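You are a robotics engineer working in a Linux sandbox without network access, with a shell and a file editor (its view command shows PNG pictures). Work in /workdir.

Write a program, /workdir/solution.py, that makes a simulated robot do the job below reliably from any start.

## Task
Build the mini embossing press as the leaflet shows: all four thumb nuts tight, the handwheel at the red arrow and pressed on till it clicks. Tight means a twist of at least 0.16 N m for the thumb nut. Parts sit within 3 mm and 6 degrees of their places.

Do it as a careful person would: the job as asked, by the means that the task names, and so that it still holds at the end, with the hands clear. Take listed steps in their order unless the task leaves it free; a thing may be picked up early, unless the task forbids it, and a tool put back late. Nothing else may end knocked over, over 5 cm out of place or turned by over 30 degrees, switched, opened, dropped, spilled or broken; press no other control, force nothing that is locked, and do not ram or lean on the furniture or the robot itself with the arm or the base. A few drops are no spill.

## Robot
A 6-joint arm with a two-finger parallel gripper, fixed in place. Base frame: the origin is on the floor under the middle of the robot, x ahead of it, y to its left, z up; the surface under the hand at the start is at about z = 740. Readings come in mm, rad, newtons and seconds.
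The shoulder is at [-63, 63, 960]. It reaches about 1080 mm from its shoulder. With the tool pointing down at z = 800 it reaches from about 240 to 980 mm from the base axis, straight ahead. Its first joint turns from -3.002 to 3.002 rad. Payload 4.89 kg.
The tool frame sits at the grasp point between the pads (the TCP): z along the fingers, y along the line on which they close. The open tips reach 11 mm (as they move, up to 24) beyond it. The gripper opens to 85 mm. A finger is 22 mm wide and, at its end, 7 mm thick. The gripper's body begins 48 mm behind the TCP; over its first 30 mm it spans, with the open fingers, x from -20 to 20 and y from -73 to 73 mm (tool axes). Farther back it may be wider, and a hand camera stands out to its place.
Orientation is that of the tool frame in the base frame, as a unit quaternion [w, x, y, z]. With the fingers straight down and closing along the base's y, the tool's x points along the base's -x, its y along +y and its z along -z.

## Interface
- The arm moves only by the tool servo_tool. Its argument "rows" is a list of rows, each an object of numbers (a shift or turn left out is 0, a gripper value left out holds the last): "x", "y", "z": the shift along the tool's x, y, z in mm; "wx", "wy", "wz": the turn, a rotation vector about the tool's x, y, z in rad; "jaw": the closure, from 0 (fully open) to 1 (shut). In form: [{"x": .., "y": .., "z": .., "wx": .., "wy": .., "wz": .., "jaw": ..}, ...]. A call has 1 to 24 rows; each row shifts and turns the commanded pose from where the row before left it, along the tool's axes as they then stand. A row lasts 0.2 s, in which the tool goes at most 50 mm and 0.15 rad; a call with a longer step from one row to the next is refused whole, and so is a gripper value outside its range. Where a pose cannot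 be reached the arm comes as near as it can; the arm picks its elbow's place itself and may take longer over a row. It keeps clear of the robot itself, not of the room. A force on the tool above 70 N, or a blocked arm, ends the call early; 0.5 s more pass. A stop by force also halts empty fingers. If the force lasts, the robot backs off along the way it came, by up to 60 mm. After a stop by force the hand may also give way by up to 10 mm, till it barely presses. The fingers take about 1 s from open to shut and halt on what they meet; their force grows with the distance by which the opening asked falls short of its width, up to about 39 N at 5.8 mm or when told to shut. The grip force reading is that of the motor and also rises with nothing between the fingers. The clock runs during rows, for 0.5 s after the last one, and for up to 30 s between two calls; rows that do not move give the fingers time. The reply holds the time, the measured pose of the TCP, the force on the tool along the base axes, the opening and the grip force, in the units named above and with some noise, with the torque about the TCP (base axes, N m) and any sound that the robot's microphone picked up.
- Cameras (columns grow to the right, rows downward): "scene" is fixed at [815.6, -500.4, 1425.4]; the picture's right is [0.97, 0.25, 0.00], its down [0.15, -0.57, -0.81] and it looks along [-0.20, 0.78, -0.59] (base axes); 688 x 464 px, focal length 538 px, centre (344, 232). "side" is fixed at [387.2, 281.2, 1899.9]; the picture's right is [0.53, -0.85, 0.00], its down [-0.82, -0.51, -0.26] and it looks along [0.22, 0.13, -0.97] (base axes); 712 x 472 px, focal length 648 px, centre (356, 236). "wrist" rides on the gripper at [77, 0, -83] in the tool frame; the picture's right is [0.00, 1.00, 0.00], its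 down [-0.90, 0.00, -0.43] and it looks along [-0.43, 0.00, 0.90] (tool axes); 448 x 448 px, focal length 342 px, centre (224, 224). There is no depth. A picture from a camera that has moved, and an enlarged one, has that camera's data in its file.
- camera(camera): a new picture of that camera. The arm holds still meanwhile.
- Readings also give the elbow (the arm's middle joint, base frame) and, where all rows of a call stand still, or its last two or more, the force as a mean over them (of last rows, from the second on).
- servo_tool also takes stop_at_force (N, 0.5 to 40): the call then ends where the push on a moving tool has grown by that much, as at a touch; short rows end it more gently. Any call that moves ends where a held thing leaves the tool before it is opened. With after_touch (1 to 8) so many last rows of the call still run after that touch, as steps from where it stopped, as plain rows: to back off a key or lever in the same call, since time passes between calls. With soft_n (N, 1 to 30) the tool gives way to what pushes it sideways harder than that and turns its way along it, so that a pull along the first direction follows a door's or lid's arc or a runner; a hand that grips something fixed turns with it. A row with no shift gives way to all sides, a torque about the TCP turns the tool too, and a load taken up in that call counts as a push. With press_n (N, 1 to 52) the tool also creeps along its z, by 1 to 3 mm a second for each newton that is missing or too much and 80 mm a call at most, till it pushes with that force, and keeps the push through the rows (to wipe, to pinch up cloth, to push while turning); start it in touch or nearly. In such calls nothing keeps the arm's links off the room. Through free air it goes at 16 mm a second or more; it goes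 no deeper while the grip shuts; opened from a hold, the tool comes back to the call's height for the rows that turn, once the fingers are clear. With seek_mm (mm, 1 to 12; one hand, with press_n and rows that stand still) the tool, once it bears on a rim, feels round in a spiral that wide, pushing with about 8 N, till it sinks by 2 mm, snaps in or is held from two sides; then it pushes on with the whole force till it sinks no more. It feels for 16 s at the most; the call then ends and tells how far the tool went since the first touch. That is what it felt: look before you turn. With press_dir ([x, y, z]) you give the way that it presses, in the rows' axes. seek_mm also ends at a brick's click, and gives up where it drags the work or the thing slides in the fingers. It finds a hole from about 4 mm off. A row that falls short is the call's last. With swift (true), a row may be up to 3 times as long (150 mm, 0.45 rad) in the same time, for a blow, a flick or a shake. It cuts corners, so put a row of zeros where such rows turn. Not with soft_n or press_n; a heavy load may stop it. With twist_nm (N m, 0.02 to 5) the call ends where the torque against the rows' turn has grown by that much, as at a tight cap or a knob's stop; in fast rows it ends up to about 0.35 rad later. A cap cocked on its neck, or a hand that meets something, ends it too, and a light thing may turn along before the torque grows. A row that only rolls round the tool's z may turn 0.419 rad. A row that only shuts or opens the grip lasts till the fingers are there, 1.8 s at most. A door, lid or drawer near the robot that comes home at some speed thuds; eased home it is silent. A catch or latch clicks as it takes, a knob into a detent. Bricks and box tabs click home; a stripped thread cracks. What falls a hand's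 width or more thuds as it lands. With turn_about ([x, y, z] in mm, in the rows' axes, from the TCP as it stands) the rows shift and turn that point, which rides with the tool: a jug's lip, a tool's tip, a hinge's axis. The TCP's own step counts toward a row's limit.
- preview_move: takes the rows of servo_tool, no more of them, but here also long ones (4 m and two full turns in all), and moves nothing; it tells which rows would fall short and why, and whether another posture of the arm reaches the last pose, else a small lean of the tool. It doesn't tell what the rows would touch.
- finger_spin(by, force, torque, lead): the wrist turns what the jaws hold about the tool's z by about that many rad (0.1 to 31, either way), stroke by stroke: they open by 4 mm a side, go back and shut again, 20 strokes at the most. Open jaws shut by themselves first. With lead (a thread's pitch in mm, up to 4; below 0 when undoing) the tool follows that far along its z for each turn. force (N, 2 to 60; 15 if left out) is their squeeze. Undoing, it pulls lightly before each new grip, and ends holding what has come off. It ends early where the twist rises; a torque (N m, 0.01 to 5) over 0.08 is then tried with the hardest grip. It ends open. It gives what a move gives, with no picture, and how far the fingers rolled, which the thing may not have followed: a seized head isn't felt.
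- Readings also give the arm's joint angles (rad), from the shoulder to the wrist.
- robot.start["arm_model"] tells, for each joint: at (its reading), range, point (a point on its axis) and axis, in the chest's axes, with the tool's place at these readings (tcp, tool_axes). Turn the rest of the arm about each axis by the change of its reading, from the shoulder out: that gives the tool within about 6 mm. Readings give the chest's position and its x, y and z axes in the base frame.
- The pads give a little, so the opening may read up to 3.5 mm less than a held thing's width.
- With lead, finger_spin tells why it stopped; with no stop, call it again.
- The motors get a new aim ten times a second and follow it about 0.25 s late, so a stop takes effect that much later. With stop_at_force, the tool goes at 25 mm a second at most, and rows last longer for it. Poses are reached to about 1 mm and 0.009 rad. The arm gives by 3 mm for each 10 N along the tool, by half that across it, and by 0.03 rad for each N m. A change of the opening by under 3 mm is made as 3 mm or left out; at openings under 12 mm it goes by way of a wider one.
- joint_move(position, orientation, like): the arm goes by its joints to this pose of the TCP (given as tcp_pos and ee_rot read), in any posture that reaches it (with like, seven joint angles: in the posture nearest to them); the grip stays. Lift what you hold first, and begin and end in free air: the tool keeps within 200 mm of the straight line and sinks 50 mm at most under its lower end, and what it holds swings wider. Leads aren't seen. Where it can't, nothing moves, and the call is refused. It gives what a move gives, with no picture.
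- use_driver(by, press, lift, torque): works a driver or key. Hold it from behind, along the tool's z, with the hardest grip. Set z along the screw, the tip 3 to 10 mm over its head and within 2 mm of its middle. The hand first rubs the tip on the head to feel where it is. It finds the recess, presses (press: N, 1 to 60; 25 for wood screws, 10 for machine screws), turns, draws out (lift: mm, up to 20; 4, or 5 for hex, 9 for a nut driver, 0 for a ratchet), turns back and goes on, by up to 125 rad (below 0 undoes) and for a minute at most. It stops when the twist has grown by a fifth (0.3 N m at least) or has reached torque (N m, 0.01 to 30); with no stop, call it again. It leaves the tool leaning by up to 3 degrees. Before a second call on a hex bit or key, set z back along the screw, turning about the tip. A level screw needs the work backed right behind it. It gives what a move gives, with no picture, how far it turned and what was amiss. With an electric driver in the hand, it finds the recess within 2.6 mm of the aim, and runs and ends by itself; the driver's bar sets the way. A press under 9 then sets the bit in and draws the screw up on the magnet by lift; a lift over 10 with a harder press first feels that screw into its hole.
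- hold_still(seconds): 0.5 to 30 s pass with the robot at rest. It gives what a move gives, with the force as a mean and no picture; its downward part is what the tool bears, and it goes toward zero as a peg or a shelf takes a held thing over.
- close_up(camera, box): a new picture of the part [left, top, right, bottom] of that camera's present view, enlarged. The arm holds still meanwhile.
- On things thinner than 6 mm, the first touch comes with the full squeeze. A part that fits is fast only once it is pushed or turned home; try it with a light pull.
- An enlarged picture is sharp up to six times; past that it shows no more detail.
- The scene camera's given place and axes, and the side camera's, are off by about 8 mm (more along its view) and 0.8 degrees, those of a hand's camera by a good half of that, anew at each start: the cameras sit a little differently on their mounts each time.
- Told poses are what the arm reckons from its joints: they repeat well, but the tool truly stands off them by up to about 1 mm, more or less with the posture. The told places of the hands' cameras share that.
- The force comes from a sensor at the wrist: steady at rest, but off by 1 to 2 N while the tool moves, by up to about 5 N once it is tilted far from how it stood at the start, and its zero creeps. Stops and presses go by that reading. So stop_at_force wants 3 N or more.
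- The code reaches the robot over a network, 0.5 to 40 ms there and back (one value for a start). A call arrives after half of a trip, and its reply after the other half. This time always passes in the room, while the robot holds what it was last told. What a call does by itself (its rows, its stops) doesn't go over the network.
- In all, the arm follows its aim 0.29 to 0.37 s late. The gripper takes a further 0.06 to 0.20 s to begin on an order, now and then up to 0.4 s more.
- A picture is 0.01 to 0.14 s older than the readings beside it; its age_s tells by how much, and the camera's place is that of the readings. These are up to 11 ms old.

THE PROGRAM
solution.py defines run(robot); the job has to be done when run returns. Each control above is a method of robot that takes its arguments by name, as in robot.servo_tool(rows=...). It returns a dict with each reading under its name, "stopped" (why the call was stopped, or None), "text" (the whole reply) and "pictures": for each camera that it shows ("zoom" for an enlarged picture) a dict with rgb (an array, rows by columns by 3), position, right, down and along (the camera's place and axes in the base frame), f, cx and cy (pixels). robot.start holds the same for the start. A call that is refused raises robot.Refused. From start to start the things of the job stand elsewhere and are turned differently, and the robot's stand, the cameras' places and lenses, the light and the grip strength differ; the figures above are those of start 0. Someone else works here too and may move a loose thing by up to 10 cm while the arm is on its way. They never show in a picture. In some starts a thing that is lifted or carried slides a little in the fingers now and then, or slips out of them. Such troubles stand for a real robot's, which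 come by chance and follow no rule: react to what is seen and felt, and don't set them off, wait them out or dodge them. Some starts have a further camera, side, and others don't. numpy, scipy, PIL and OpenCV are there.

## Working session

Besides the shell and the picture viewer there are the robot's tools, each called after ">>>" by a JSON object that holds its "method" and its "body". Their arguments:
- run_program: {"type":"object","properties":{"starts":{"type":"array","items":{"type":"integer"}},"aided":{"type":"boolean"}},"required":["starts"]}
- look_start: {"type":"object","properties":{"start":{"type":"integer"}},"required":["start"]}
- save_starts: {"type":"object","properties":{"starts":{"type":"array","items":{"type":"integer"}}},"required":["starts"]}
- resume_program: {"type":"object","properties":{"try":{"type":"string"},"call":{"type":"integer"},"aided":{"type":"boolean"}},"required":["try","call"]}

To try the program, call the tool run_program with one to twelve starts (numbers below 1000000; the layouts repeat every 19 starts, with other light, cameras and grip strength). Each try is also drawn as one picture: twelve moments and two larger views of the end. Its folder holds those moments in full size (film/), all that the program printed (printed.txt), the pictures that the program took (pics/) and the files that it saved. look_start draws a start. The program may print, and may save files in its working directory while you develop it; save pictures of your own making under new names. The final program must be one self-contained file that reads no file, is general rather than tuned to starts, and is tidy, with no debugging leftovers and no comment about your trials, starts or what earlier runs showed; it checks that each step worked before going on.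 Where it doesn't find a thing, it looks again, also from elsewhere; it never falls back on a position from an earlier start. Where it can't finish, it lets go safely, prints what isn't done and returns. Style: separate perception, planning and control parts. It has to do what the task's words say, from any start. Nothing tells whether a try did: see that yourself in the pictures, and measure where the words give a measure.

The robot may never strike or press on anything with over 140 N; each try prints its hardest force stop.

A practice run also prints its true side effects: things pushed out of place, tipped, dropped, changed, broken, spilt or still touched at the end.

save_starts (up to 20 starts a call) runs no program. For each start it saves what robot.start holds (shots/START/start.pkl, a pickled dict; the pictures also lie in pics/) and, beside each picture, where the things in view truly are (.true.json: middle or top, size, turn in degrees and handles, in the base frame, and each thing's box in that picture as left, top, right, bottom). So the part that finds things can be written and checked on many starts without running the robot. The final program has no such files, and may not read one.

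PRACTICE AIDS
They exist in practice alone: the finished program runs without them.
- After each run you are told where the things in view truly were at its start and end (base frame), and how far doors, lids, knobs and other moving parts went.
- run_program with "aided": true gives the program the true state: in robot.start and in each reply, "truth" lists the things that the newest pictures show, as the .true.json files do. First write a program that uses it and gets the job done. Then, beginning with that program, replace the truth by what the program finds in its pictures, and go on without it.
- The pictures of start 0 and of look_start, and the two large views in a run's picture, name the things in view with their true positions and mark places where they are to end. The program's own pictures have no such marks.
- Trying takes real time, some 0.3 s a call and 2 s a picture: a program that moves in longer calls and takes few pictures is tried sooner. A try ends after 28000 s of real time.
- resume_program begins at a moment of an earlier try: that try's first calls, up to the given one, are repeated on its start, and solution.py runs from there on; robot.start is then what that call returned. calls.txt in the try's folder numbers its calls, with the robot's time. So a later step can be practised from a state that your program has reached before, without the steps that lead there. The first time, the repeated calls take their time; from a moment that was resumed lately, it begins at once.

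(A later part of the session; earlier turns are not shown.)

```bash
cd /workdir && cat src/12_kinds.py src/20_views.py
```

```text
@dataclass
class Grip:
    """A way to take a part, in its own axes. The fingers close along a line through the anchor, reach beyond it
    by the depth, and come from above or leaning about that line."""
    anchor: tuple
    across: np.ndarray
    width: float
    depth: float
    cost: float = 0.0
    leans: tuple = tuple(range(-180, 180, 15))


@dataclass
class Seat:
    """How a part goes on: its places in the base's axes, the way it comes from, and distances along that way at
    which it first meets its guides, is looked at for the last time, and is let go."""
    places: tuple
    meets: float
    looked_at: float
    let_go: float = 0.0
    way: np.ndarray = field(default_factory=lambda: Z)
    turns: tuple = None


@dataclass(eq=False)
class Kind:
    """A kind of part. It is spotted by its hue, may rest with any of the ups on top, and looks alike after some turns."""
    name: str
    shape: Shape
    hue: tuple
    colours: tuple
    grips: list
    seat: Seat = None
    ups: tuple = (Z,)
    alike: tuple = (AXES,)
    mark: tuple = None
    axis: np.ndarray = None


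def block_grips(depths):
    flat = [Grip((0, y, 0), X, 17.75, depth, abs(y) / 8 + k) for y in (0, -14, 14) for k, depth in enumerate(depths)]
    return flat + [Grip((0, 0, 0), Y, 75.7, depth, 1.5 + k / 2) for k, depth in enumerate((4.5, 2, -2))]


HALF_TURN = (AXES, about(Z, 180))
TWELFTHS = tuple(about(Z, heading) for heading in range(0, 360, 30))
NOT_GROUND, GREY = ("neutral", "rosy", "teal", "brass"), ("neutral",)
ROLLER_GRIPS = [Grip((x, 0, 0), Y, 30, 7, abs(x) / 8, (0,)) for x in (0, -15, 15)]
FEED_GRIPS = ([Grip((x, 0, 44.5), Y, 51.9, 3.5, abs(x) / 12) for x in (0, -15, 15, -30, 30, -42, 42)]
              + [Grip((x, y, 55), X, 6, depth, 5, tuple(range(-55, 56, 10)))
                 for x in (-51, 51) for y in (0, -10, 10) for depth in (4, 0, -4)]
              + [Grip((0, 0, 20), X, 70, 4, 4), Grip((0, 0, 15), Y, 26, 5, 3)])

BASE = Kind("base", base_shape(), NOT_GROUND, NOT_GROUND, [Grip((0, 0, 22), Y, 63.4, 3, 0, (-8, 8))],
            mark=((79, 0, 16), "rosy", 180))
FOOT = Kind("foot bearing", block_shape(16.95, (1,)), GREY, GREY, block_grips((-2, -6)),
            Seat(((66, 0, 33), (-66, 0, 33)), 105.4, 113), (Z, X, -Z, Y), HALF_TURN)
LONG = Kind("long drive roller", roller_shape(True), GREY, GREY, ROLLER_GRIPS, Seat(((0, 0, 49.4),), 12, 30), axis=X)
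FEED = Kind("feed table", feed_shape(), ("teal",), ("teal",), FEED_GRIPS,
            Seat(((0, 45, 16), (0, -45, 16)), 12, 24, 6), (Z, -Z, unit(Y + 0.32 * Z), X), HALF_TURN)
DOUBLE = Kind("double bearing", block_shape(16.95, (1, -1)), ("rosy",), ("rosy",), block_grips((-3, -6)),
              Seat(((66, 0, 67), (-66, 0, 67)), 71.4, 79), (Z, X, Y), HALF_TURN + (about(X, 180), about(Y, 180)))
IDLE = Kind("short idle roller", roller_shape(False), GREY, GREY, ROLLER_GRIPS, Seat(((0, 0, 83.4),), 12, 30),
            alike=HALF_TURN, axis=X)
CAP = Kind("bearing cap", block_shape(9, (-1,)), GREY, GREY, block_grips((4, 1)),
           Seat(((66, 0, 93), (-66, 0, 93)), 37.4, 45), (Z, X, -Z), HALF_TURN)
PLATE = Kind("handle plate", plate_shape(), ("cream",), ("neutral", "teal"),
             [Grip((0, 0, 32), Y, 15.6, 12, 0, (-30, -15, 0, 15, 30))], Seat(((0, 0, 102),), 19.4, 28), alike=HALF_TURN)
NUT = Kind("thumb nut", nut_shape(), ("brass",), ("brass",),
           [Grip((0, 0, 2), towards(heading), 26.2, depth, k) for heading in range(15, 180, 30) for k, depth in enumerate((4, 1, -2))],
           Seat(tuple(POSTS + 116 * Z), 12.9, 35, 7), (Z, towards(15), -Z), TWELFTHS, axis=Z)
WHEEL = Kind("handwheel", wheel_shape(), ("rosy",), ("rosy",),
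             [Grip((0, 0, 18), towards(heading), 23.6, 7, 0, (-30, 30)) for heading in range(0, 180, 30)],
             Seat(((91.6, 0, 49.4),), 14, 40, 0, X, tuple(about(Y, 90) @ turn for turn in TWELFTHS)),
             mark=((33, 0, 29), "neutral", 5), axis=Z)
HANDLE_GRIP = Grip((0, 0, 134), Y, 15.6, 12, 0, (0,))

ORDER = (FOOT, LONG, FEED, DOUBLE, IDLE, CAP, PLATE, NUT, WHEEL)
LOOKALIKES = ((PLATE,), (WHEEL,), (FEED,), (LONG, IDLE), (DOUBLE,), (FOOT, CAP), (NUT,))
TABLE_HEIGHT, MAT_THICKNESS = 740.0, 8.0


@dataclass(eq=False)
class Thing:
    kind: Kind
    pose: np.ndarray
    shape: Shape = None

    def __post_init__(self):
        self.shape = self.shape or self.kind.shape

    @property
    def centre(self):
        return apply(self.pose, self.shape.middle)


def spun_towards(pose, axis, wanted):
    """The pose turned about its own axis till it is as near as can be to the wanted orientation."""
    x, y, z, w = Rotation.from_matrix(pose[:3, :3].T @ wanted[:3, :3]).as_quat()
    return pose @ frame(about(axis, 2 * np.degrees(np.arctan2(axis @ [x, y, z], w))))
# ======================================================================================
# Perception
# ======================================================================================

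def camera_pose(picture):
    axes = Rotation.from_matrix(np.column_stack([picture[name] for name in ("right", "down", "along")]))
    return frame(axes.as_matrix(), picture["position"])


def sample(image, pixels, border=cv2.BORDER_REPLICATE):
    return cv2.remap(image, pixels.astype(np.float32), None, cv2.INTER_LINEAR, borderMode=border)


def rising(values, low, high):
    return np.clip((values - low) / (high - low), 0, 1)


def log_colours(rgb):
    """Redness, yellowness and brightness as logarithms, so that exposure only shifts the last."""
    red, green, blue = np.moveaxis(np.log(cv2.GaussianBlur(np.asarray(rgb, np.float32), (0, 0), 0.7) + 4), -1, 0)
    return red - green, green - blue, green


def colour_cast(pictures):
    """How far the camera's rendering of the pale wooden table is off its colour in white light."""
    red, yellow, light = np.concatenate([np.reshape(log_colours(p["rgb"]), (3, -1)) for p in pictures], axis=1)
    wood = (abs(red - 0.15) < 0.2) & (yellow < 0.55) & (light > 4)
    wood &= abs(yellow - np.percentile(yellow[wood], 88) + 0.03) < 0.075
    wood &= light >= np.percentile(light[wood], 55)
    return np.array([np.median(red[wood]) - 0.15, np.median(yellow[wood]) - 0.25])


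@dataclass
class Calibration:
    """What is known about one camera beyond its told data."""
    error: np.ndarray = field(default_factory=frame)
    cast: tuple = (0.0, 0.0)


class View:
    """A picture with its camera and the hand that stands in front of it."""

    def __init__(self, picture, calibration, tool=None, width=FULL_OPENING):
        self.rgb = np.asarray(picture["rgb"], np.float32)
        self.told, self.calibration = camera_pose(picture), calibration
        self.focal, self.centre = picture["f"], np.array([picture["cx"], picture["cy"]]) - 0.5
        self.size = np.array(self.rgb.shape[1::-1])
        self.tool, self.width = tool, width
        self.known = {}

    @property
    def pose(self):
        return self.told @ self.calibration.error

    @property
    def eye(self):
        return self.pose[:3, 3]

    def project(self, points):
        pose = self.pose
        local = (points - pose[:3, 3]) @ pose[:3, :3]
        return local[..., :2] / np.maximum(local[..., 2:], 1.0) * self.focal + self.centre

    def scale(self, point):
        """Pixels to the millimetre at that point."""
        return self.focal / max((point - self.eye) @ self.pose[:3, 2], 1.0)

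    def inside(self, pixels, border=4):
        return ((pixels > border) & (pixels < self.size - 1 - border)).all(-1)

    def silhouette(self, shape, pose, grown=0, bodies=slice(None)):
        mask = np.zeros(self.rgb.shape[:2], np.uint8)
        for corners in shape.corners[bodies]:
            pixels = np.clip(self.project(apply(pose, corners)), -9000, 9000)
            cv2.fillConvexPoly(mask, cv2.convexHull(np.round(pixels).astype(np.int32)), 1)
        return cv2.dilate(mask, np.ones((2 * int(grown) + 1,) * 2, np.uint8))

    def fingers(self):
        return hand_shape(round(self.width, 1))

    def clear(self):
        """1 where the hand does not block the view."""
        if self.tool is None:
            return np.ones(self.rgb.shape[:2], np.float32)
        return 1 - self.silhouette(self.fingers, self.tool, 4, slice(0, -3)).astype(np.float32)

    def hand_bodies(self):
        return [] if self.tool is None else self.fingers.solid.moved(self.tool, 0.8)[:-3]

    def likeness(self, *colours):
        """For each pixel, from 0 to 1, how like one of the named colours it is."""
        if colours not in self.known:
            red, yellow, light = log_colours(self.rgb)
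            red, yellow = red - np.float32(self.calibration.cast[0]), yellow - np.float32(self.calibration.cast[1])
            rosy = rising(red - yellow, 0.15, 0.35)
            brass = rising(yellow - red, 0.2, 0.3) * rising(yellow, 0.2, 0.3)
            plain = rising(red, -0.2, -0.1) * (1 - rosy) * (1 - brass)
            warm = plain * rising(yellow, 0.12, 0.19)
            brown = rising(red - 0.4 * yellow, 0.08, 0.11)
            ground = (light + 0.65 * brown)[warm > 0.9]
            light = light - (np.median(ground) if len(ground) > 200 else np.percentile(light, 70))
            brown = rising(brown + rising(light, -0.2, -0.6), 0.9, 1.5)
            neutral = plain * rising(yellow, 0.2, 0.12)
            table = dict(wood=warm * (1 - brown), mat=warm * brown, neutral=neutral, rosy=rosy,
                         cream=neutral * rising(light, -0.45, -0.25), dark=neutral * rising(light, -0.15, -0.35),
                         pink=rosy * rising(red, 0.9, 0.7), red=rosy * rising(red, 0.6, 0.8),
                         teal=rising(red, -0.08, -0.2), brass=brass)
            self.known[colours] = np.minimum(sum(table[name] for name in colours), 1).astype(np.float32)
        return self.known[colours]


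@dataclass
class Outline:
    """The visible edge samples of a thing in one view."""
    view: View
    points: np.ndarray
    pixels: np.ndarray
    normals: np.ndarray
    gains: np.ndarray
    weights: np.ndarray
    rim: np.ndarray
    index: np.ndarray

    def slopes(self, origin):
        """How far each sample moves along its normal, in pixels, per unit of a nudge about the origin."""
        return np.column_stack([self.gains, np.radians(np.cross(self.points - origin, self.gains))])


def outline(shape, pose, view, blockers=(), stride=1):
    samples = shape.samples[::stride]
    eye = apply(inv(pose), view.eye)
    sight = unit(eye - samples[:, :3])
    facing = np.einsum("nij,nj->ni", samples[:, 6:12].reshape(-1, 2, 3), sight)
    rim = facing.min(1) < 0
    index = np.flatnonzero((facing.max(1) > 0) & (rim | (samples[:, 12] == 0) | (samples[:, 12] > 0.2) & (samples[:, 12] < 1.2)))
    samples, sight, rim, facing = samples[index], sight[index], rim[index], facing[index]
    tangents, bulge = samples[:, 3:6], unit(samples[:, 6:9] + samples[:, 9:12])
    across = np.cross(tangents, sight)
    weights = samples[:, 13] * stride * norm(across, axis=1)
    across = unit(across) * np.where((across * bulge).sum(1) < 0, -1, 1)[:, None]
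    local = samples[:, :3] + samples[:, 12:13] * np.where(rim[:, None], across, bulge)
    points = apply(pose, local)
    pixels = view.project(points)
    seen = view.inside(pixels) & ~shape.solid.hides(local + 0.3 * (across * rim[:, None] + bulge) + sight, eye)
    blockers = view.hand_bodies() + list(blockers)
    if blockers and seen.any():
        seen[seen] = ~Solid(blockers).hides(points[seen] + 2 * sight[seen] @ pose[:3, :3].T, view.eye)
    points, pixels, turn = points[seen], pixels[seen], pose[:3, :3]
    along = unit(view.project(points + 0.1 * tangents[seen] @ turn.T) - pixels)
    normals = along[:, ::-1] * [1, -1]
    gains = np.column_stack([((view.project(points + 0.01 * a) - pixels) * normals).sum(1) for a in AXES]) * 100
    sign = np.where((gains * (across[seen] @ turn.T)).sum(1) < 0, -1, 1)[:, None]
    weights = weights * np.where(rim | (samples[:, 12] == 0), 1, 0.3)
    return Outline(view, points, pixels, normals * sign, gains * sign, weights[seen], rim[seen],
                   index[seen] * stride)


def find_edges(line, reach, gate=None):
    """For each sample the nearby edge's offset along the normal, in pixels, and how clear it is."""
    steps = np.arange(-np.ceil(reach) - 3, np.ceil(reach) + 3.1, 0.5)
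    places = line.pixels[:, None] + steps[:, None] * line.normals[:, None]
    sideways = line.normals[:, None, ::-1] * [1, -1]
    profile = sum(sample(line.view.rgb, places + k * sideways) for k in (-1, 0, 1)) / 3
    slope = norm(ndimage.gaussian_filter1d(profile, 1.0, axis=1, order=1), axis=2) * 2
    level = profile.mean(2)[:, 1:-1]
    left, middle, right = slope[:, :-2], slope[:, 1:-1], slope[:, 2:]
    peak = (middle > left) & (middle >= right)
    offsets = steps[1:-1] + 0.25 * (left - right) / np.minimum(left - 2 * middle + right, -1e-6)
    contrast = middle / (2.0 + 0.025 * level)
    clarity = peak * contrast ** 2 / (1 + contrast ** 2) * np.sqrt(middle / (middle.max(1, keepdims=True) + 1e-6))
    if gate is not None:
        clarity *= 0.25 + 0.75 * sample(gate, places[:, 1:-1] - 2.5 * line.normals[:, None])
    best = np.arange(len(slope)), (clarity * np.exp(-(steps[1:-1] / reach) ** 2)).argmax(1)
    return np.where(peak[best], offsets[best], 0), clarity[best]
```

```bash
cd /workdir && cat src/22_fit.py src/24_find.py
```

```text
@dataclass
class Fit:
    pose: np.ndarray
    support: float
    score: float
    covariance: np.ndarray


def equations(shape, pose, view, reach, blockers=(), colours=None, slack=(0.15, 0.03)):
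    """Normal equations for the nudge that lays the shape's edges on the picture's, and how well they lie now.

    The slack (mm, degrees) is how far the view as a whole may be off.
    """
    line = outline(shape, pose, view, blockers)
    if len(line.points) < 4:
        return np.zeros((6, 6)), np.zeros(6), 0.0, 0.0
    scale = np.median(norm(line.gains, axis=1))
    reach = max(reach * scale, 1.5)
    offsets, clarity = find_edges(line, reach, view.likeness(*colours) if colours else None)
    noise = np.hypot(0.45, 0.2 * scale)
    weights = line.weights / 3 * clarity / (1 + (offsets / max(noise, 0.45 * reach)) ** 2) ** 2 / noise ** 2
    slopes = line.slopes(pose[:3, 3])
    matrix, vector = slopes.T @ (slopes * weights[:, None]), slopes.T @ (weights * offsets)
    damping = inv(np.eye(6) + matrix * np.repeat(slack, 3) ** 2)
    hits = line.weights @ (clarity * np.exp(-0.5 * (offsets / (1.5 * noise)) ** 2))
    return damping @ matrix, damping @ vector, hits, line.weights.sum()


def refine(shape, pose, views, doubt, prior=None, blockers=(), colours=None, reaches=(2.0, 1.5, 1.0, 0.7, 0.7)):
    """Gauss-Newton fit of the edges; doubt is a 6x6 root of the covariance about the prior."""
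    prior, stiffness = pose if prior is None else prior, inv(doubt @ doubt.T)
    for reach in reaches:
        matrix, vector, hits, total = map(sum, zip(*(equations(shape, pose, v, reach, blockers, colours) for v in views)))
        covariance = inv(matrix + stiffness)
        pose = nudged(pose, covariance @ (vector + stiffness @ step_between(pose, prior)))
    return Fit(pose, hits / max(total, 1.0), hits - 0.3 * total, covariance)


class Relief:
    """How strongly edges of each direction, with a thing's colour on their inner side, show around a place."""

    TURNS = 16

    def __init__(self, view, centre, radius, colours, detail=1.2):
        self.view, self.maps = view, {}
        scale = view.scale(centre)
        self.zoom = min(1.0, detail / scale)
        middle = view.project(centre)
        self.corner = np.clip(middle - 1.3 * scale * radius, 0, view.size - 16).astype(int)
        end = np.clip(middle + 1.3 * scale * radius, self.corner + 16, view.size).astype(int)
        self.scale = scale * self.zoom

        def cut(image):
            image = image[self.corner[1]:end[1], self.corner[0]:end[0]]
            return cv2.resize(image, None, fx=self.zoom, fy=self.zoom, interpolation=cv2.INTER_AREA)

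        image = cv2.GaussianBlur(np.log(cut(view.rgb) + 25), (0, 0), 0.6)
        dx, dy = cv2.Sobel(image, -1, 1, 0, scale=1 / 8), cv2.Sobel(image, -1, 0, 1, scale=1 / 8)
        xx, yy, xy = (dx * dx).sum(2), (dy * dy).sum(2), (dx * dy).sum(2)
        power, angle = xx + yy, 0.5 * np.arctan2(2 * xy, xx - yy)
        normal = np.dstack([np.cos(angle), np.sin(angle)])
        grid = np.dstack(np.mgrid[:len(power), :power.shape[1]][::-1])
        ridge = (power >= sample(power, grid + normal)) & (power > sample(power, grid - normal))
        clarity = ridge * power / (power + 0.03 ** 2 + 4 * np.percentile(power, 30)) * cut(view.clear)
        gate = cut(view.likeness(*colours))
        turns = (np.arange(self.TURNS) * 2 * np.pi / self.TURNS).astype(np.float32)
        facing = np.cos(angle[..., None] - turns)
        gates = [(clarity * (0.1 + 0.9 * sample(gate, grid - side * normal)))[..., None] for side in (1.8, -1.8)]
        self.sharp = (np.square(np.square(np.square(facing))) * np.where(facing > 0, *gates)).astype(np.float32)

    def rate(self, line, pose, poses, blur):
        """For each of the poses, the length of the outline (taken at pose) that lies on edges, less a toll."""
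        if blur not in self.maps:
            sigma = max(blur * self.scale, 0.8)
            spread = np.minimum(cv2.GaussianBlur(self.sharp, (0, 0), sigma) * (2.4 * sigma), 1)
            self.maps[blur] = np.pad(spread, ((1, 1), (1, 1), (0, 0)), constant_values=0.15)
        maps = self.maps[blur]
        local = np.column_stack([apply(inv(pose), line.points), np.ones(len(line.points))]).astype(np.float32)
        seen = ((inv(self.view.pose) @ poses)[:, :3].reshape(-1, 4).astype(np.float32) @ local.T).reshape(len(poses), 3, -1)
        factor = np.float32(self.view.focal * self.zoom) / np.maximum(seen[:, 2], 1)
        offset = ((self.view.centre + 0.5 - self.corner) * self.zoom + 1).astype(np.float32)
        column, row = (np.clip(seen[:, k] * factor + offset[k], 0, maps.shape[1 - k] - 1).astype(np.int32) for k in (0, 1))
        turn = np.round(np.arctan2(line.normals[:, 1], line.normals[:, 0]) * self.TURNS / (2 * np.pi)).astype(np.int32)
        hits = maps.ravel().take((row * maps.shape[1] + column) * self.TURNS + turn % self.TURNS)
        return (hits - 0.25) @ line.weights.astype(np.float32)


def nudged_many(pose, steps):
    poses = np.tile(pose, (len(steps), 1, 1))
    poses[:, :3, :3] = Rotation.from_rotvec(np.radians(steps[:, 3:])).as_matrix() @ pose[:3, :3]
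    poses[:, :3, 3] += steps[:, :3]
    return poses


def search(shape, pose, reliefs, doubt, blockers=(), blurs=(3.0, 1.5, 0.8)):
    """Narrows a cloud of poses, drawn from the doubt, down to the one that suits the edges best."""
    random = np.random.default_rng(0)
    prior, mean, root, whiten = pose, np.zeros(6), doubt, inv(doubt)
    stride = 1 + len(shape.samples) // 450
    for blur in blurs:
        lines = [outline(shape, pose, relief.view, blockers, stride) for relief in reliefs]
        toll = 0.006 * sum(line.weights.sum() for line in lines)
        for _ in range(3):
            steps = mean + random.standard_normal((300, 6)) @ root.T
            poses = nudged_many(prior, steps)
            scores = sum(relief.rate(line, pose, poses, blur) for relief, line in zip(reliefs, lines) if len(line.points))
            best = steps[np.argsort(toll * np.square(steps @ whiten.T).sum(1) - scores)[:24]]
            mean = best[:10].mean(0)
            root = np.linalg.cholesky(np.cov(best.T) + 0.25 * root @ root.T)
        pose = nudged(prior, mean)
    return pose


def calibrate(sightings, calibration):
    """Finds the hand camera's mounting error and a level thing's pose, which it returns.

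    A sighting is a view, the thing's pose in that camera's axes, and its covariance.
    """
    pose = sightings[0][0].pose @ sightings[0][1]
    stiffness = np.diag(np.array([99, 99, 99, 0.05, 0.05, 99, 6, 6, 10, 0.6, 0.6, 0.6]) ** -2.0)
    for tolerance in (999, 999, 30, 10, 5, 5, 5):
        level = np.degrees(np.cross(pose[:3, 2], Z))
        matrix, vector = stiffness.copy(), stiffness @ np.r_[0, 0, 0, level, step_between(calibration.error, frame())]
        for view, seen, covariance in sightings:
            miss, weight = step_between(pose, view.pose @ seen), inv(covariance)
            weight = weight / (1 + miss @ weight @ miss / tolerance ** 2)
            turn = view.told[:3, :3]
            swing = np.radians(np.cross(turn.T, pose[:3, 3] - view.eye).T)
            link = np.column_stack([np.eye(6), -np.block([[turn, swing], [0 * turn, turn]])])
            matrix, vector = matrix + link.T @ weight @ link, vector + link.T @ weight @ miss
        step = np.linalg.solve(matrix, vector)
        pose, calibration.error = nudged(pose, step[:6]), nudged(calibration.error, step[6:])
    return pose
class Grid:
    """Square cells over a level rectangle."""

    CELL = 2.0

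    def __init__(self, low, high):
        self.low = np.asarray(low[:2], float)
        self.size = tuple(int(n) for n in (np.asarray(high[:2]) - self.low) / self.CELL + 1)

    def places(self):
        return (np.dstack(np.mgrid[:self.size[1], :self.size[0]][::-1]) * self.CELL + self.low).astype(np.float32)

    def cells(self, points):
        return (np.asarray(points)[..., :2] - self.low) / self.CELL

    def read(self, image, points):
        cells = np.clip(self.cells(points) + 0.5, 0, np.subtract(self.size, 1)).astype(int)
        return image[cells[..., 1], cells[..., 0]]

    def filled(self, points):
        """The mask of the convex hull of these points."""
        hull = cv2.convexHull(np.round(self.cells(points)).astype(np.int32))
        return cv2.fillConvexPoly(np.zeros(self.size[::-1], np.uint8), hull, 1) > 0

    def flatten(self, view, image, height):
        """The picture as it would look from straight above if all in it lay at that height."""
        lens = np.array([[view.focal, 0, view.centre[0]], [0, view.focal, view.centre[1]], [0, 0, 1]])
        plane = np.array([[self.CELL, 0, self.low[0]], [0, self.CELL, self.low[1]], [0, 0, height], [0, 0, 1]])
        return cv2.warpPerspective(image, lens @ inv(view.pose)[:3] @ plane, self.size,
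                                   flags=cv2.INTER_LINEAR | cv2.WARP_INVERSE_MAP)

    def cover(self, views, masks, colours, height):
        """The share of the views in which each cell has these colours, and the number that see it."""
        total = sum(self.flatten(v, np.dstack([v.likeness(*colours) * m, m]), height) for v, m in zip(views, masks))
        return total[..., 0] / np.maximum(total[..., 1], 0.5), total[..., 1]


def opened(mask, size):
    """The mask without whatever is narrower than this many cells."""
    disc = cv2.getStructuringElement(cv2.MORPH_ELLIPSE, (size, size))
    return cv2.morphologyEx(mask.astype(np.uint8), cv2.MORPH_OPEN, disc) > 0


def depth_in(mask):
    """How far each cell lies inside the mask."""
    return cv2.distanceTransform(mask.astype(np.uint8), cv2.DIST_L2, 5) * Grid.CELL


def blobs(mask, least):
    """The connected parts of the mask that have at least this area, largest first."""
    _, labels, stats, _ = cv2.connectedComponentsWithStats(mask.astype(np.uint8), connectivity=4)
    areas = stats[1:, cv2.CC_STAT_AREA] * Grid.CELL ** 2
    return [labels == k + 1 for k in np.argsort(-areas) if areas[k] >= least]


def unhidden(view, things):
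    """1 where neither the hand nor one of the things shows."""
    mask = view.clear
    for thing in things:
        mask = mask * (1 - view.silhouette(thing.shape, thing.pose, 1 + 2.5 * min(view.scale(thing.centre), 4)))
    return mask


def bodies_before(thing, views, things):
    """The bodies of those other things that may hide this one in a view."""
    def in_line(other):
        for view in views:
            here, there = thing.centre - view.eye, other.centre - view.eye
            if norm(unit(here) - unit(there)) < thing.shape.radius / norm(here) + other.shape.radius / norm(there):
                return True
        return False

    return [body for other in things if other is not thing and in_line(other) for body in other.shape.solid.moved(other.pose)]


def share_seen(thing, view, blockers):
    """How much of the thing's surface that faces the camera is in the picture and unhidden."""
    points = apply(thing.pose, thing.shape.skin[::1 + len(thing.shape.skin) // 150])
    seen = view.inside(view.project(points))
    blockers = view.hand_bodies() + list(blockers)
    if blockers and seen.any():
        seen &= ~Solid(blockers).hides(points + 3 * unit(view.eye - points), view.eye)
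    return seen.mean()


def best_views(thing, views, things, least=0.6, count=3):
    """Up to that many views from different places that show the thing well."""
    rated = []
    for view in views:
        if view.inside(view.project(thing.centre)):
            share = share_seen(thing, view, bodies_before(thing, [view], things))
            rated.append((share ** 3 * np.sqrt(view.scale(thing.centre)) * (share >= least), view))
    chosen = []
    for worth, view in sorted(rated, key=lambda pair: -pair[0]):
        if worth > 0 and len(chosen) < count and all(norm(view.eye - other.eye) > 30 for other in chosen):
            chosen.append(view)
    return chosen


def colouring(thing, views):
    """The area of the thing's silhouettes that has its colours, and the area that has not."""
    areas = np.zeros(2)
    for view in views:
        shown = view.likeness(*thing.kind.colours)[view.silhouette(thing.shape, thing.pose) * view.clear > 0]
        areas += np.array([shown.sum(), len(shown) - shown.sum()]) / view.scale(thing.centre) ** 2
    return areas


def turned_to_mark(thing, views):
    """The pose turned about its own axis so that the kind's coloured mark lies where the pictures show it."""
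    point, colour, step = thing.kind.mark
    poses = [thing.pose @ frame(about(Z, angle)) for angle in range(0, 360, step)]
    points, shown = np.array([apply(pose, point) for pose in poses]), 0
    for view in views:
        blurred = cv2.GaussianBlur(view.likeness(colour) * view.clear, (0, 0), 2 * min(view.scale(thing.centre), 5))
        shown = shown + sample(blurred, view.project(points)[None], cv2.BORDER_CONSTANT)[0]
    return poses[np.argmax(shown)]


def locate(thing, views, things, doubt, axes=AXES, reliefs=None):
    """Fits a thing whose pose is known up to the doubt: mm along, and degrees about, these axes."""
    shape, kind, blockers = thing.shape, thing.kind, bodies_before(thing, views, things)
    reliefs = {} if reliefs is None else reliefs
    for view in views:
        if (view, kind.colours) not in reliefs:
            reliefs[view, kind.colours] = Relief(view, thing.centre, shape.radius + 10 + 3 * max(doubt[:3]), kind.colours)
    root = np.kron(np.eye(2), axes) * doubt
    pose = search(shape, thing.pose, [reliefs[view, kind.colours] for view in views], root, blockers)
    if kind.mark and doubt[5] > 3:
        pose = turned_to_mark(Thing(kind, pose, shape), views)
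    prior = thing.pose if kind.axis is None else spun_towards(thing.pose, kind.axis, pose)
    return refine(shape, pose, views, root, prior if norm(turn_of(prior @ inv(pose))) < 90 else pose, blockers, kind.colours)


def upright(up):
    """The turn that makes this direction in a thing point up."""
    return about(X, 180) if up[2] < -0.999 else Rotation.align_vectors([Z], [up])[0].as_matrix()


@functools.lru_cache(maxsize=None)
def stencils(kind):
    """For each way to rest and each half circle of headings: turns, and filters that answer to the footprint."""
    half, result = int(kind.shape.radius / Grid.CELL) + 7, []
    grid = Grid(np.full(2, -half * Grid.CELL), np.full(2, half * Grid.CELL))
    for rest in map(upright, kind.ups):
        same = kind.mark or any(np.allclose(rest @ alike, about(Z, 180) @ rest, atol=0.01) for alike in kind.alike)
        for first in (0,) if same else (0, 180):
            result.append([])
            for heading in np.arange(first, first + 180, min(15, 300 / kind.shape.radius)):
                turn = about(Z, heading) @ rest
                inside = np.any([grid.filled((corners - kind.shape.middle) @ turn.T) for corners in kind.shape.corners], axis=0)
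                ring = abs(depth_in(~inside) - 7) < 4
                result[-1].append((turn, (inside / inside.sum() - ring / ring.sum()).astype(np.float32)))
    return result


def guesses(kinds, grid, cover, blob, ground):
    """Poses in which parts of these kinds, resting at that height, would give the blob; best first."""
    rows, columns = np.nonzero(blob)
    top, left = max(rows.min() - 40, 0), max(columns.min() - 40, 0)
    window = np.s_[top:rows.max() + 41, left:columns.max() + 41]
    cover, near, result = cover[window], depth_in(~blob[window]) < 12, []
    for kind in kinds:
        for family in stencils(kind):
            answers = [(cv2.filter2D(cover, -1, stencil, borderType=cv2.BORDER_CONSTANT) * near, turn) for turn, stencil in family]
            answer, turn = max(answers, key=lambda pair: pair[0].max())
            row, column = np.unravel_index(answer.argmax(), answer.shape)
            middle = np.r_[grid.places[top + row, left + column], ground - ((kind.shape.hull - kind.shape.middle) @ turn[2]).min()]
            result.append((answer.max(), Thing(kind, frame(turn, middle - turn @ kind.shape.middle))))
    result.sort(key=lambda pair: -pair[0])
    return [thing for answer, thing in result if answer > max(0.3, 0.65 * result[0][0])]


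def recognise(candidates, views, things, ground):
    """The one of the rival guesses that edges and colours bear out best, or None. The ground is a range of heights."""
    views, reliefs, best, most = best_views(candidates[0], views, things, 0.75), {}, None, 0
    for guess in candidates if views else []:
        turn = min(15, 450 / guess.shape.radius)
        tilt = 0.1 if guess.kind is BASE else 0.8 * turn
        fit = locate(guess, views, things, (*[max(5, guess.shape.radius / 11)] * 2, 6, tilt, tilt, turn), reliefs=reliefs)
        thing = Thing(guess.kind, fit.pose, guess.shape)
        right, wrong = colouring(thing, views)
        lowest = apply(fit.pose, thing.shape.hull)[:, 2].min()
        afloat = abs(lowest - np.clip(lowest, *ground))
        worth = (fit.score + (right - 2 * wrong) / 25) / (1 + (afloat / 8) ** 2)
        trace("  guess", guess.kind.name, np.round(thing.centre), np.round(fit.pose[2, :3], 2), round(fit.support, 2), round(fit.score), round(right), round(wrong), round(worth), level=2)
        if fit.support > 0.45 and right > 1.2 * wrong and afloat < (20 if guess.kind is BASE else 10) and worth > most:
            best, most = thing, worth
    return best


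def find(kinds, views, things, grid, area, ground, like=None):
    """Yields the parts of these similar kinds that rest in that range of heights and are not among the things."""
    height = np.mean(ground) + (16 if BASE in kinds else 1.2 * np.mean([k.shape.middle[2] - k.shape.hull[:, 2].min() for k in kinds]))
    least = 0.3 * min((family[0][1] > 0).sum() for kind in kinds for family in stencils(kind)) * Grid.CELL ** 2
    area, things = area.copy(), list(things)
    for _ in range(12):
        cover = grid.cover(views, [unhidden(view, things) for view in views], kinds[0].hue, height)[0] * area
        for blob in blobs(opened(cover > 0.5, 4), least):
            candidates = guesses(kinds, grid, cover, blob, np.mean(ground))
            candidates = [Thing(guess.kind, guess.pose, like and like.shape) for guess in candidates]
            thing = recognise(candidates, views, things, ground) if candidates else None
            if thing:
                things.append(thing)
                yield thing
                break
            area &= ~blob
        else:
            return
```

```bash
cd /workdir && cat src/26_world.py src/40_kin.py src/50_arm.py
```

```text
class Site:
    """A map of what is not a part: the table, its mats, the leaflet, other clutter and the walls."""

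    LEAFLET_HEIGHT, LEAFLET_DEPTH, LEAFLET_SLOPE = 275, 200, np.tan(np.radians(60))

    def __init__(self, views, things, level):
        self.grid = grid = Grid((-500, -900), (1500, 1300))
        self.level = level
        masks = [unhidden(view, things) for view in views]
        wood, seen = grid.cover(views, masks, ("wood",), level)
        tops = self.groups(opened(wood > (0.6 if len(views) > 2 else 0.4), 29), 10)
        if not tops:
            raise Setback("the table is not in sight")
        top = np.concatenate(tops)
        table, low, high = grid.filled(top), top.min(0), top.max(0)
        self.area, self.extent = table.copy(), ((low + high) / 2, max(high - low) / 2)
        self.heights = np.full(table.shape, level, np.float32)
        mats = self.add_mats(opened(grid.cover(views, masks, ("mat",), level + MAT_THICKNESS)[0] > 0.5, 4) & (depth_in(table) > 12))

        foreign = cv2.blur(grid.cover(views, masks, NOT_GROUND, level)[0], (9, 9)) > 0.5
        for blob in blobs(opened(table & ndimage.binary_fill_holes(foreign), 31), 0):
            if max(cv2.minAreaRect(grid.places[blob])[1]) > 320:
                self.add_leaflet(grid.places[blob])
            else:
                self.heights = np.maximum(self.heights, level + np.minimum(2 * depth_in(blob), 150))

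        plain = np.where(mats, wood < 0.5, (wood > 0.5) | (seen < 0.5)) & (depth_in(table) > 20)
        self.even = ~opened(~plain, 4) & (self.heights == level + MAT_THICKNESS * mats)
        robot = [350 * towards(heading)[:2] for heading in range(0, 360, 15)]
        self.indoors = depth_in(grid.filled(np.r_[top, robot]))
        self.heights = cv2.dilate(self.heights, np.ones((3, 3), np.uint8))

    def groups(self, mask, gap):
        """The places of the mask's cells, grouped over gaps of twice this width; largest first."""
        return [self.grid.places[blob & mask] for blob in blobs(depth_in(~mask) < gap, 15000)]

    def add_mats(self, brown):
        mats = np.zeros_like(brown)
        for places in self.groups(brown, 20):
            rectangle = cv2.minAreaRect(places)
            if min(rectangle[1]) > 120:
                mats |= self.grid.filled(cv2.boxPoints(rectangle))
        self.heights[mats] += MAT_THICKNESS
        return mats

    def add_leaflet(self, places):
        """The leaflet leans back from its straight foot, which faces the robot."""
        def straightness(heading):
            depths = places @ towards(heading)[:2]
            return np.sum(depths < depths.min() + 8)

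        turn = about(Z, max(heading_of(places.mean(0)) + np.arange(-45, 45, 0.5), key=straightness))[:2, :2]
        depths, sideways = (places @ turn).T
        behind, along = np.moveaxis(self.grid.places @ turn - [np.percentile(depths, 0.5), 0], -1, 0)
        front = sideways[depths < depths.min() + 40]
        under = (along > front.min() - 10) & (along < front.max() + 10) & (behind > -5)
        rise = np.minimum((behind + 5) * self.LEAFLET_SLOPE, self.LEAFLET_HEIGHT) * (under & (behind < self.LEAFLET_DEPTH))
        self.heights = np.maximum(self.heights, self.level + rise)
        self.area &= ~ndimage.binary_dilation(under, iterations=4)

    def ground(self, points):
        return self.grid.read(self.heights, points)

    def clearance(self, points):
        """About how far the points stay from the walls and from all that stands on the table."""
        ground = self.ground(points)
        flat = ground <= self.level + MAT_THICKNESS
        return np.minimum((points[..., 2] - ground) * np.where(flat, 2, 0.5), self.grid.read(self.indoors, points) - 5)


class World:
    """All that is known of the table: the site, the loose parts, and the press as far as it is built."""

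    def __init__(self):
        self.site, self.press, self.loose, self.fitted = None, None, [], []

    @property
    def things(self):
        return self.loose + ([self.press] if self.press else [])

    @property
    def ground(self):
        return self.site.level, self.site.level + MAT_THICKNESS

    def missing(self):
        kinds = [thing.kind for thing in self.loose + self.fitted]
        return [kind for kind in ORDER if kinds.count(kind) < len(kind.seat.places)]

    def fit_on(self, kind, pose):
        """Notes that a part now sits on the base, at this pose in the base's axes."""
        self.fitted.append(Thing(kind, pose))
        self.press.shape = self.press.shape.carrying(kind.shape, pose)

    def window(self, centre, reach):
        grid = Grid(centre[:2] - reach, centre[:2] + reach)
        return grid, self.site.grid.read(self.site.area, grid.places)

    def find_press(self, views, centre, reach):
        found = next(find((BASE,), views, self.loose, *self.window(centre, reach), (self.site.level,) * 2, self.press), None)
        self.press = found or self.press
        return bool(found)

    def confirm(self, thing, views):
        """Fits a known thing anew; tells whether it is still there, or None where the views do not show it."""
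        views = best_views(thing, views, self.things, 0.4 if thing is self.press else 0.65)
        if not views:
            return None
        turn = min(6, 150 / thing.shape.radius)
        tilt = 0.05 if thing is self.press else turn
        fit = locate(thing, views, self.things, (2, 2, 0.3 if thing is self.press else 2, tilt, tilt, turn))
        trace("  confirm", thing.kind.name, np.round(step_between(thing.pose, fit.pose), 1), round(fit.support, 2), level=2)
        if fit.support > 0.45:
            thing.pose = fit.pose
        return fit.support > 0.45

    def update(self, views, centre, reach, ground=None):
        """Brings what is known of the loose parts around the centre up to date."""
        if self.confirm(self.press, views) is False:
            self.find_press(views, self.press.centre, 260)
        self.loose = [thing for thing in self.loose if self.confirm(thing, views) is not False]
        grid, area = self.window(centre, reach)
        for kinds in LOOKALIKES:
            self.loose += list(find(kinds, views, self.things, grid, area, ground or self.ground))
# ======================================================================================
# Planning
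# ======================================================================================

class Kinematics:
    """Closed-form kinematics of the arm in its elbow-up posture."""

    def __init__(self, start):
        model = start["arm_model"]
        points, side = np.array(model["point"]), np.array(model["axis"][1])
        in_plane = points - np.outer(points @ side, side)
        self.origin = points[0] + start["chest position"]
        self.upper, self.fore = norm(in_plane[3] - in_plane[1]), norm(in_plane[4] - in_plane[3])
        self.offset = (points[5] - points[0]) @ side
        self.wrist = (points[5] - points[6]) @ model["axis"][5]
        self.hand = (model["tcp"] - points[5]) @ model["axis"][6]
        self.limits = np.delete(model["range"], 2, axis=0)

    def joints(self, pose):
        """The six joint angles (rad) for a tool pose, or None where it is out of reach."""
        centre = pose[:3, 3] - self.hand * pose[:3, 2] - self.origin
        radius = np.hypot(centre[0], centre[1])
        if radius < self.offset + 120:
            return None
        swing = np.arctan2(centre[1], centre[0]) - np.arcsin(self.offset / radius)
        m = about(Z, -np.degrees(swing)) @ pose[:3, :3] * [-1, 1, -1]
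        dip = np.arctan2(m[0, 2], m[2, 2])
        out = np.sqrt(radius ** 2 - self.offset ** 2) - self.wrist * np.cos(dip)
        up = centre[2] + self.wrist * np.sin(dip)
        bend = (out ** 2 + up ** 2 - self.upper ** 2 - self.fore ** 2) / (2 * self.upper * self.fore)
        if abs(bend) > 1:
            return None
        elbow = np.arccos(bend)
        lift = np.arctan2(out, up) - np.arctan2(self.fore * np.sin(elbow), self.upper + self.fore * bend)
        return np.array([swing, lift, elbow, lift + elbow - dip,
                         np.pi / 2 + np.arcsin(np.clip(m[1, 2], -1, 1)), -np.arctan2(m[1, 0], m[1, 1])])

    def orientation(self, q):
        angles = [q[1] + q[2] - q[3], np.pi / 2 - q[4], -q[5]]
        return about(Z, np.degrees(q[0])) @ Rotation.from_euler("YXZ", angles).as_matrix() * [-1, 1, -1]

    def reaches(self, pose, slack=1.0):
        """Whether the pose keeps clear of joint stops, a stretched elbow and a folded wrist."""
        q = self.joints(pose)
        if q is None:
            return False
        inside = np.minimum(q - self.limits[:, 0], self.limits[:, 1] - q).min() > 0.03 + 0.07 * slack
        return bool(inside and q[2] > 0.15 + 0.12 * slack and np.sin(q[4]) > 0.4 + 0.1 * slack)

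    def undersides(self, pose):
        """Points on the lower half of the wrist housings and the forearm."""
        q = self.joints(pose)
        out, side = towards(np.degrees(q[0])), towards(np.degrees(q[0]) + 90)
        dip = q[1] + q[2] - q[3]
        centre = pose[:3, 3] - self.hand * pose[:3, 2]
        first = centre - self.wrist * (np.cos(dip) * out - np.sin(dip) * Z)
        elbow = self.origin + self.upper * (np.sin(q[1]) * out + np.cos(q[1]) * Z)
        knots = [centre + 70 * pose[:3, 2], centre, first, first - self.offset * side, elbow]
        spine = np.concatenate([np.linspace(a, b, int(norm(b - a) / 40) + 2) for a, b in zip(knots, knots[1:])])
        ring = np.array([-Z] + [towards(h) * np.cos(e) - Z * np.sin(e) for h in range(0, 360, 45) for e in (0, 0.8)])
        return (spine[:, None] + 56 * ring).reshape(-1, 3)
# ======================================================================================
# Control
# ======================================================================================

class Arm:
    """Moves the tool and the fingers, and keeps track of the commanded pose."""

    def __init__(self, robot):
        self.robot, self.reading = robot, robot.start
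        self.aim, self.doubt = self.pose, 1.0
        self.sounds = []

    @property
    def pose(self):
        w, x, y, z = self.reading["ee_rot"]
        return frame(Rotation.from_quat([x, y, z, w]).as_matrix(), self.reading["tcp_pos"])

    @property
    def width(self):
        return self.reading["width"]

    @property
    def force(self):
        return np.array(self.reading.get("mean force", self.reading["wrist_force"]))

    def take(self, reply):
        self.reading = reply
        self.sounds += [line for line in reply["text"].splitlines() if line.startswith("heard")]
        if reply["stopped"] or "out of reach" in reply["text"]:
            trace("   stop:", reply["stopped"] or "reach", np.round(self.pose[:3, 3], 1), np.round(self.force, 1), self.width)
            self.aim, self.doubt = self.pose, 0.6
            if "left the tool" in str(reply["stopped"]):
                raise Setback("the part slipped out of the fingers")
            return False
        return True

    def follow(self, poses, settle=2, **options):
        """Runs through the poses, one row each, and settles there; tells whether it got to the last."""
        poses = list(poses) + [poses[-1]] * settle
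        for first in range(0, len(poses), 24):
            rows = []
            for pose in poses[first:first + 24]:
                step = inv(self.aim) @ pose
                rows.append(dict(zip(("x", "y", "z", "wx", "wy", "wz"),
                                     map(float, np.r_[step[:3, 3], np.radians(turn_of(step))]))))
                self.aim, self.doubt = pose, self.doubt + 0.005 * norm(step[:3, 3])
            if not self.take(self.robot.servo_tool(rows=rows, **options)):
                return False
        return True

    def trust_reading(self):
        """In free air: blends the measured pose into the tracked command."""
        gain = self.doubt ** 2 / (self.doubt ** 2 + 0.3 ** 2)
        self.aim = frame(self.aim[:3, :3] if self.doubt < 0.8 else self.pose[:3, :3],
                         self.aim[:3, 3] + gain * (self.pose[:3, 3] - self.aim[:3, 3]))
        self.doubt = max(0.15, self.doubt * np.sqrt(1 - gain))

    def line(self, goal, stride=25.0, **options):
        """Goes straight to the goal in rows of about that stride."""
        step = step_between(self.aim, goal)
        count = int(max(1, norm(step[:3]) / stride, np.ceil(norm(step[3:]) / 8)))
        return self.follow([nudged(self.aim, step * (k + 1) / count) for k in range(count)], **options)

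    def hone(self, goal, way):
        """Comes to the goal finely. The motors ignore very small changes, so each try starts a little way back."""
        for _ in range(4):
            away = nudged(goal, np.r_[1.4 * way, 0.8 * way])
            self.line(away, settle=0) if norm(step_between(self.aim, away)) > 6 else None
            self.follow([away, away, goal])
            miss = step_between(self.pose, goal)
            self.aim = nudged(self.aim, -0.6 * miss)
            if norm(np.cross(miss[:3], way)) < 0.25 and norm(miss[3:]) < 0.2:
                break
        self.doubt = 0.15

    def grip(self, width):
        """Sets the opening; a width of zero grips with the full force."""
        self.take(self.robot.servo_tool(rows=[{"jaw": float(np.clip(1 - width / FULL_OPENING, 0, 1))}]))

    def spin(self, **options):
        self.take(self.robot.finger_spin(**options))
        self.aim, self.doubt = self.pose, 0.6
        return self.reading["text"]


class Eyes:
    """Takes pictures with the hand's camera."""

    def __init__(self, robot, arm):
        self.robot, self.arm = robot, arm
        self.first = robot.start["pictures"]["wrist"]
        self.mount = inv(arm.pose) @ camera_pose(self.first)
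        self.calibration = Calibration()

    def view(self, picture):
        return View(picture, self.calibration, camera_pose(picture) @ inv(self.mount), self.arm.width)

    def picture(self):
        return self.robot.camera(camera="wrist")["pictures"]["wrist"]

    def look(self):
        return self.view(self.picture())

    def look_closely(self, centre, radius):
        """An enlarged view of the ball around the centre."""
        local = apply(inv(self.arm.pose @ self.mount @ self.calibration.error), centre)
        size, focal = len(self.first["rgb"]), self.first["f"]
        half = np.clip(focal * radius / local[2], size / 12, size / 2)
        middle = np.clip(local[:2] / local[2] * focal + size / 2, half, size - half)
        box = [int(edge) for edge in (*(middle - half), *(middle + half))]
        return self.view(self.robot.close_up(camera="wrist", box=box)["pictures"]["zoom"])

    def overview(self):
        """The views of the fixed cameras at the start."""
        pictures = [picture for name, picture in self.robot.start["pictures"].items() if name != "wrist"]
        return [View(picture, Calibration(cast=colour_cast([picture]))) for picture in pictures]
```

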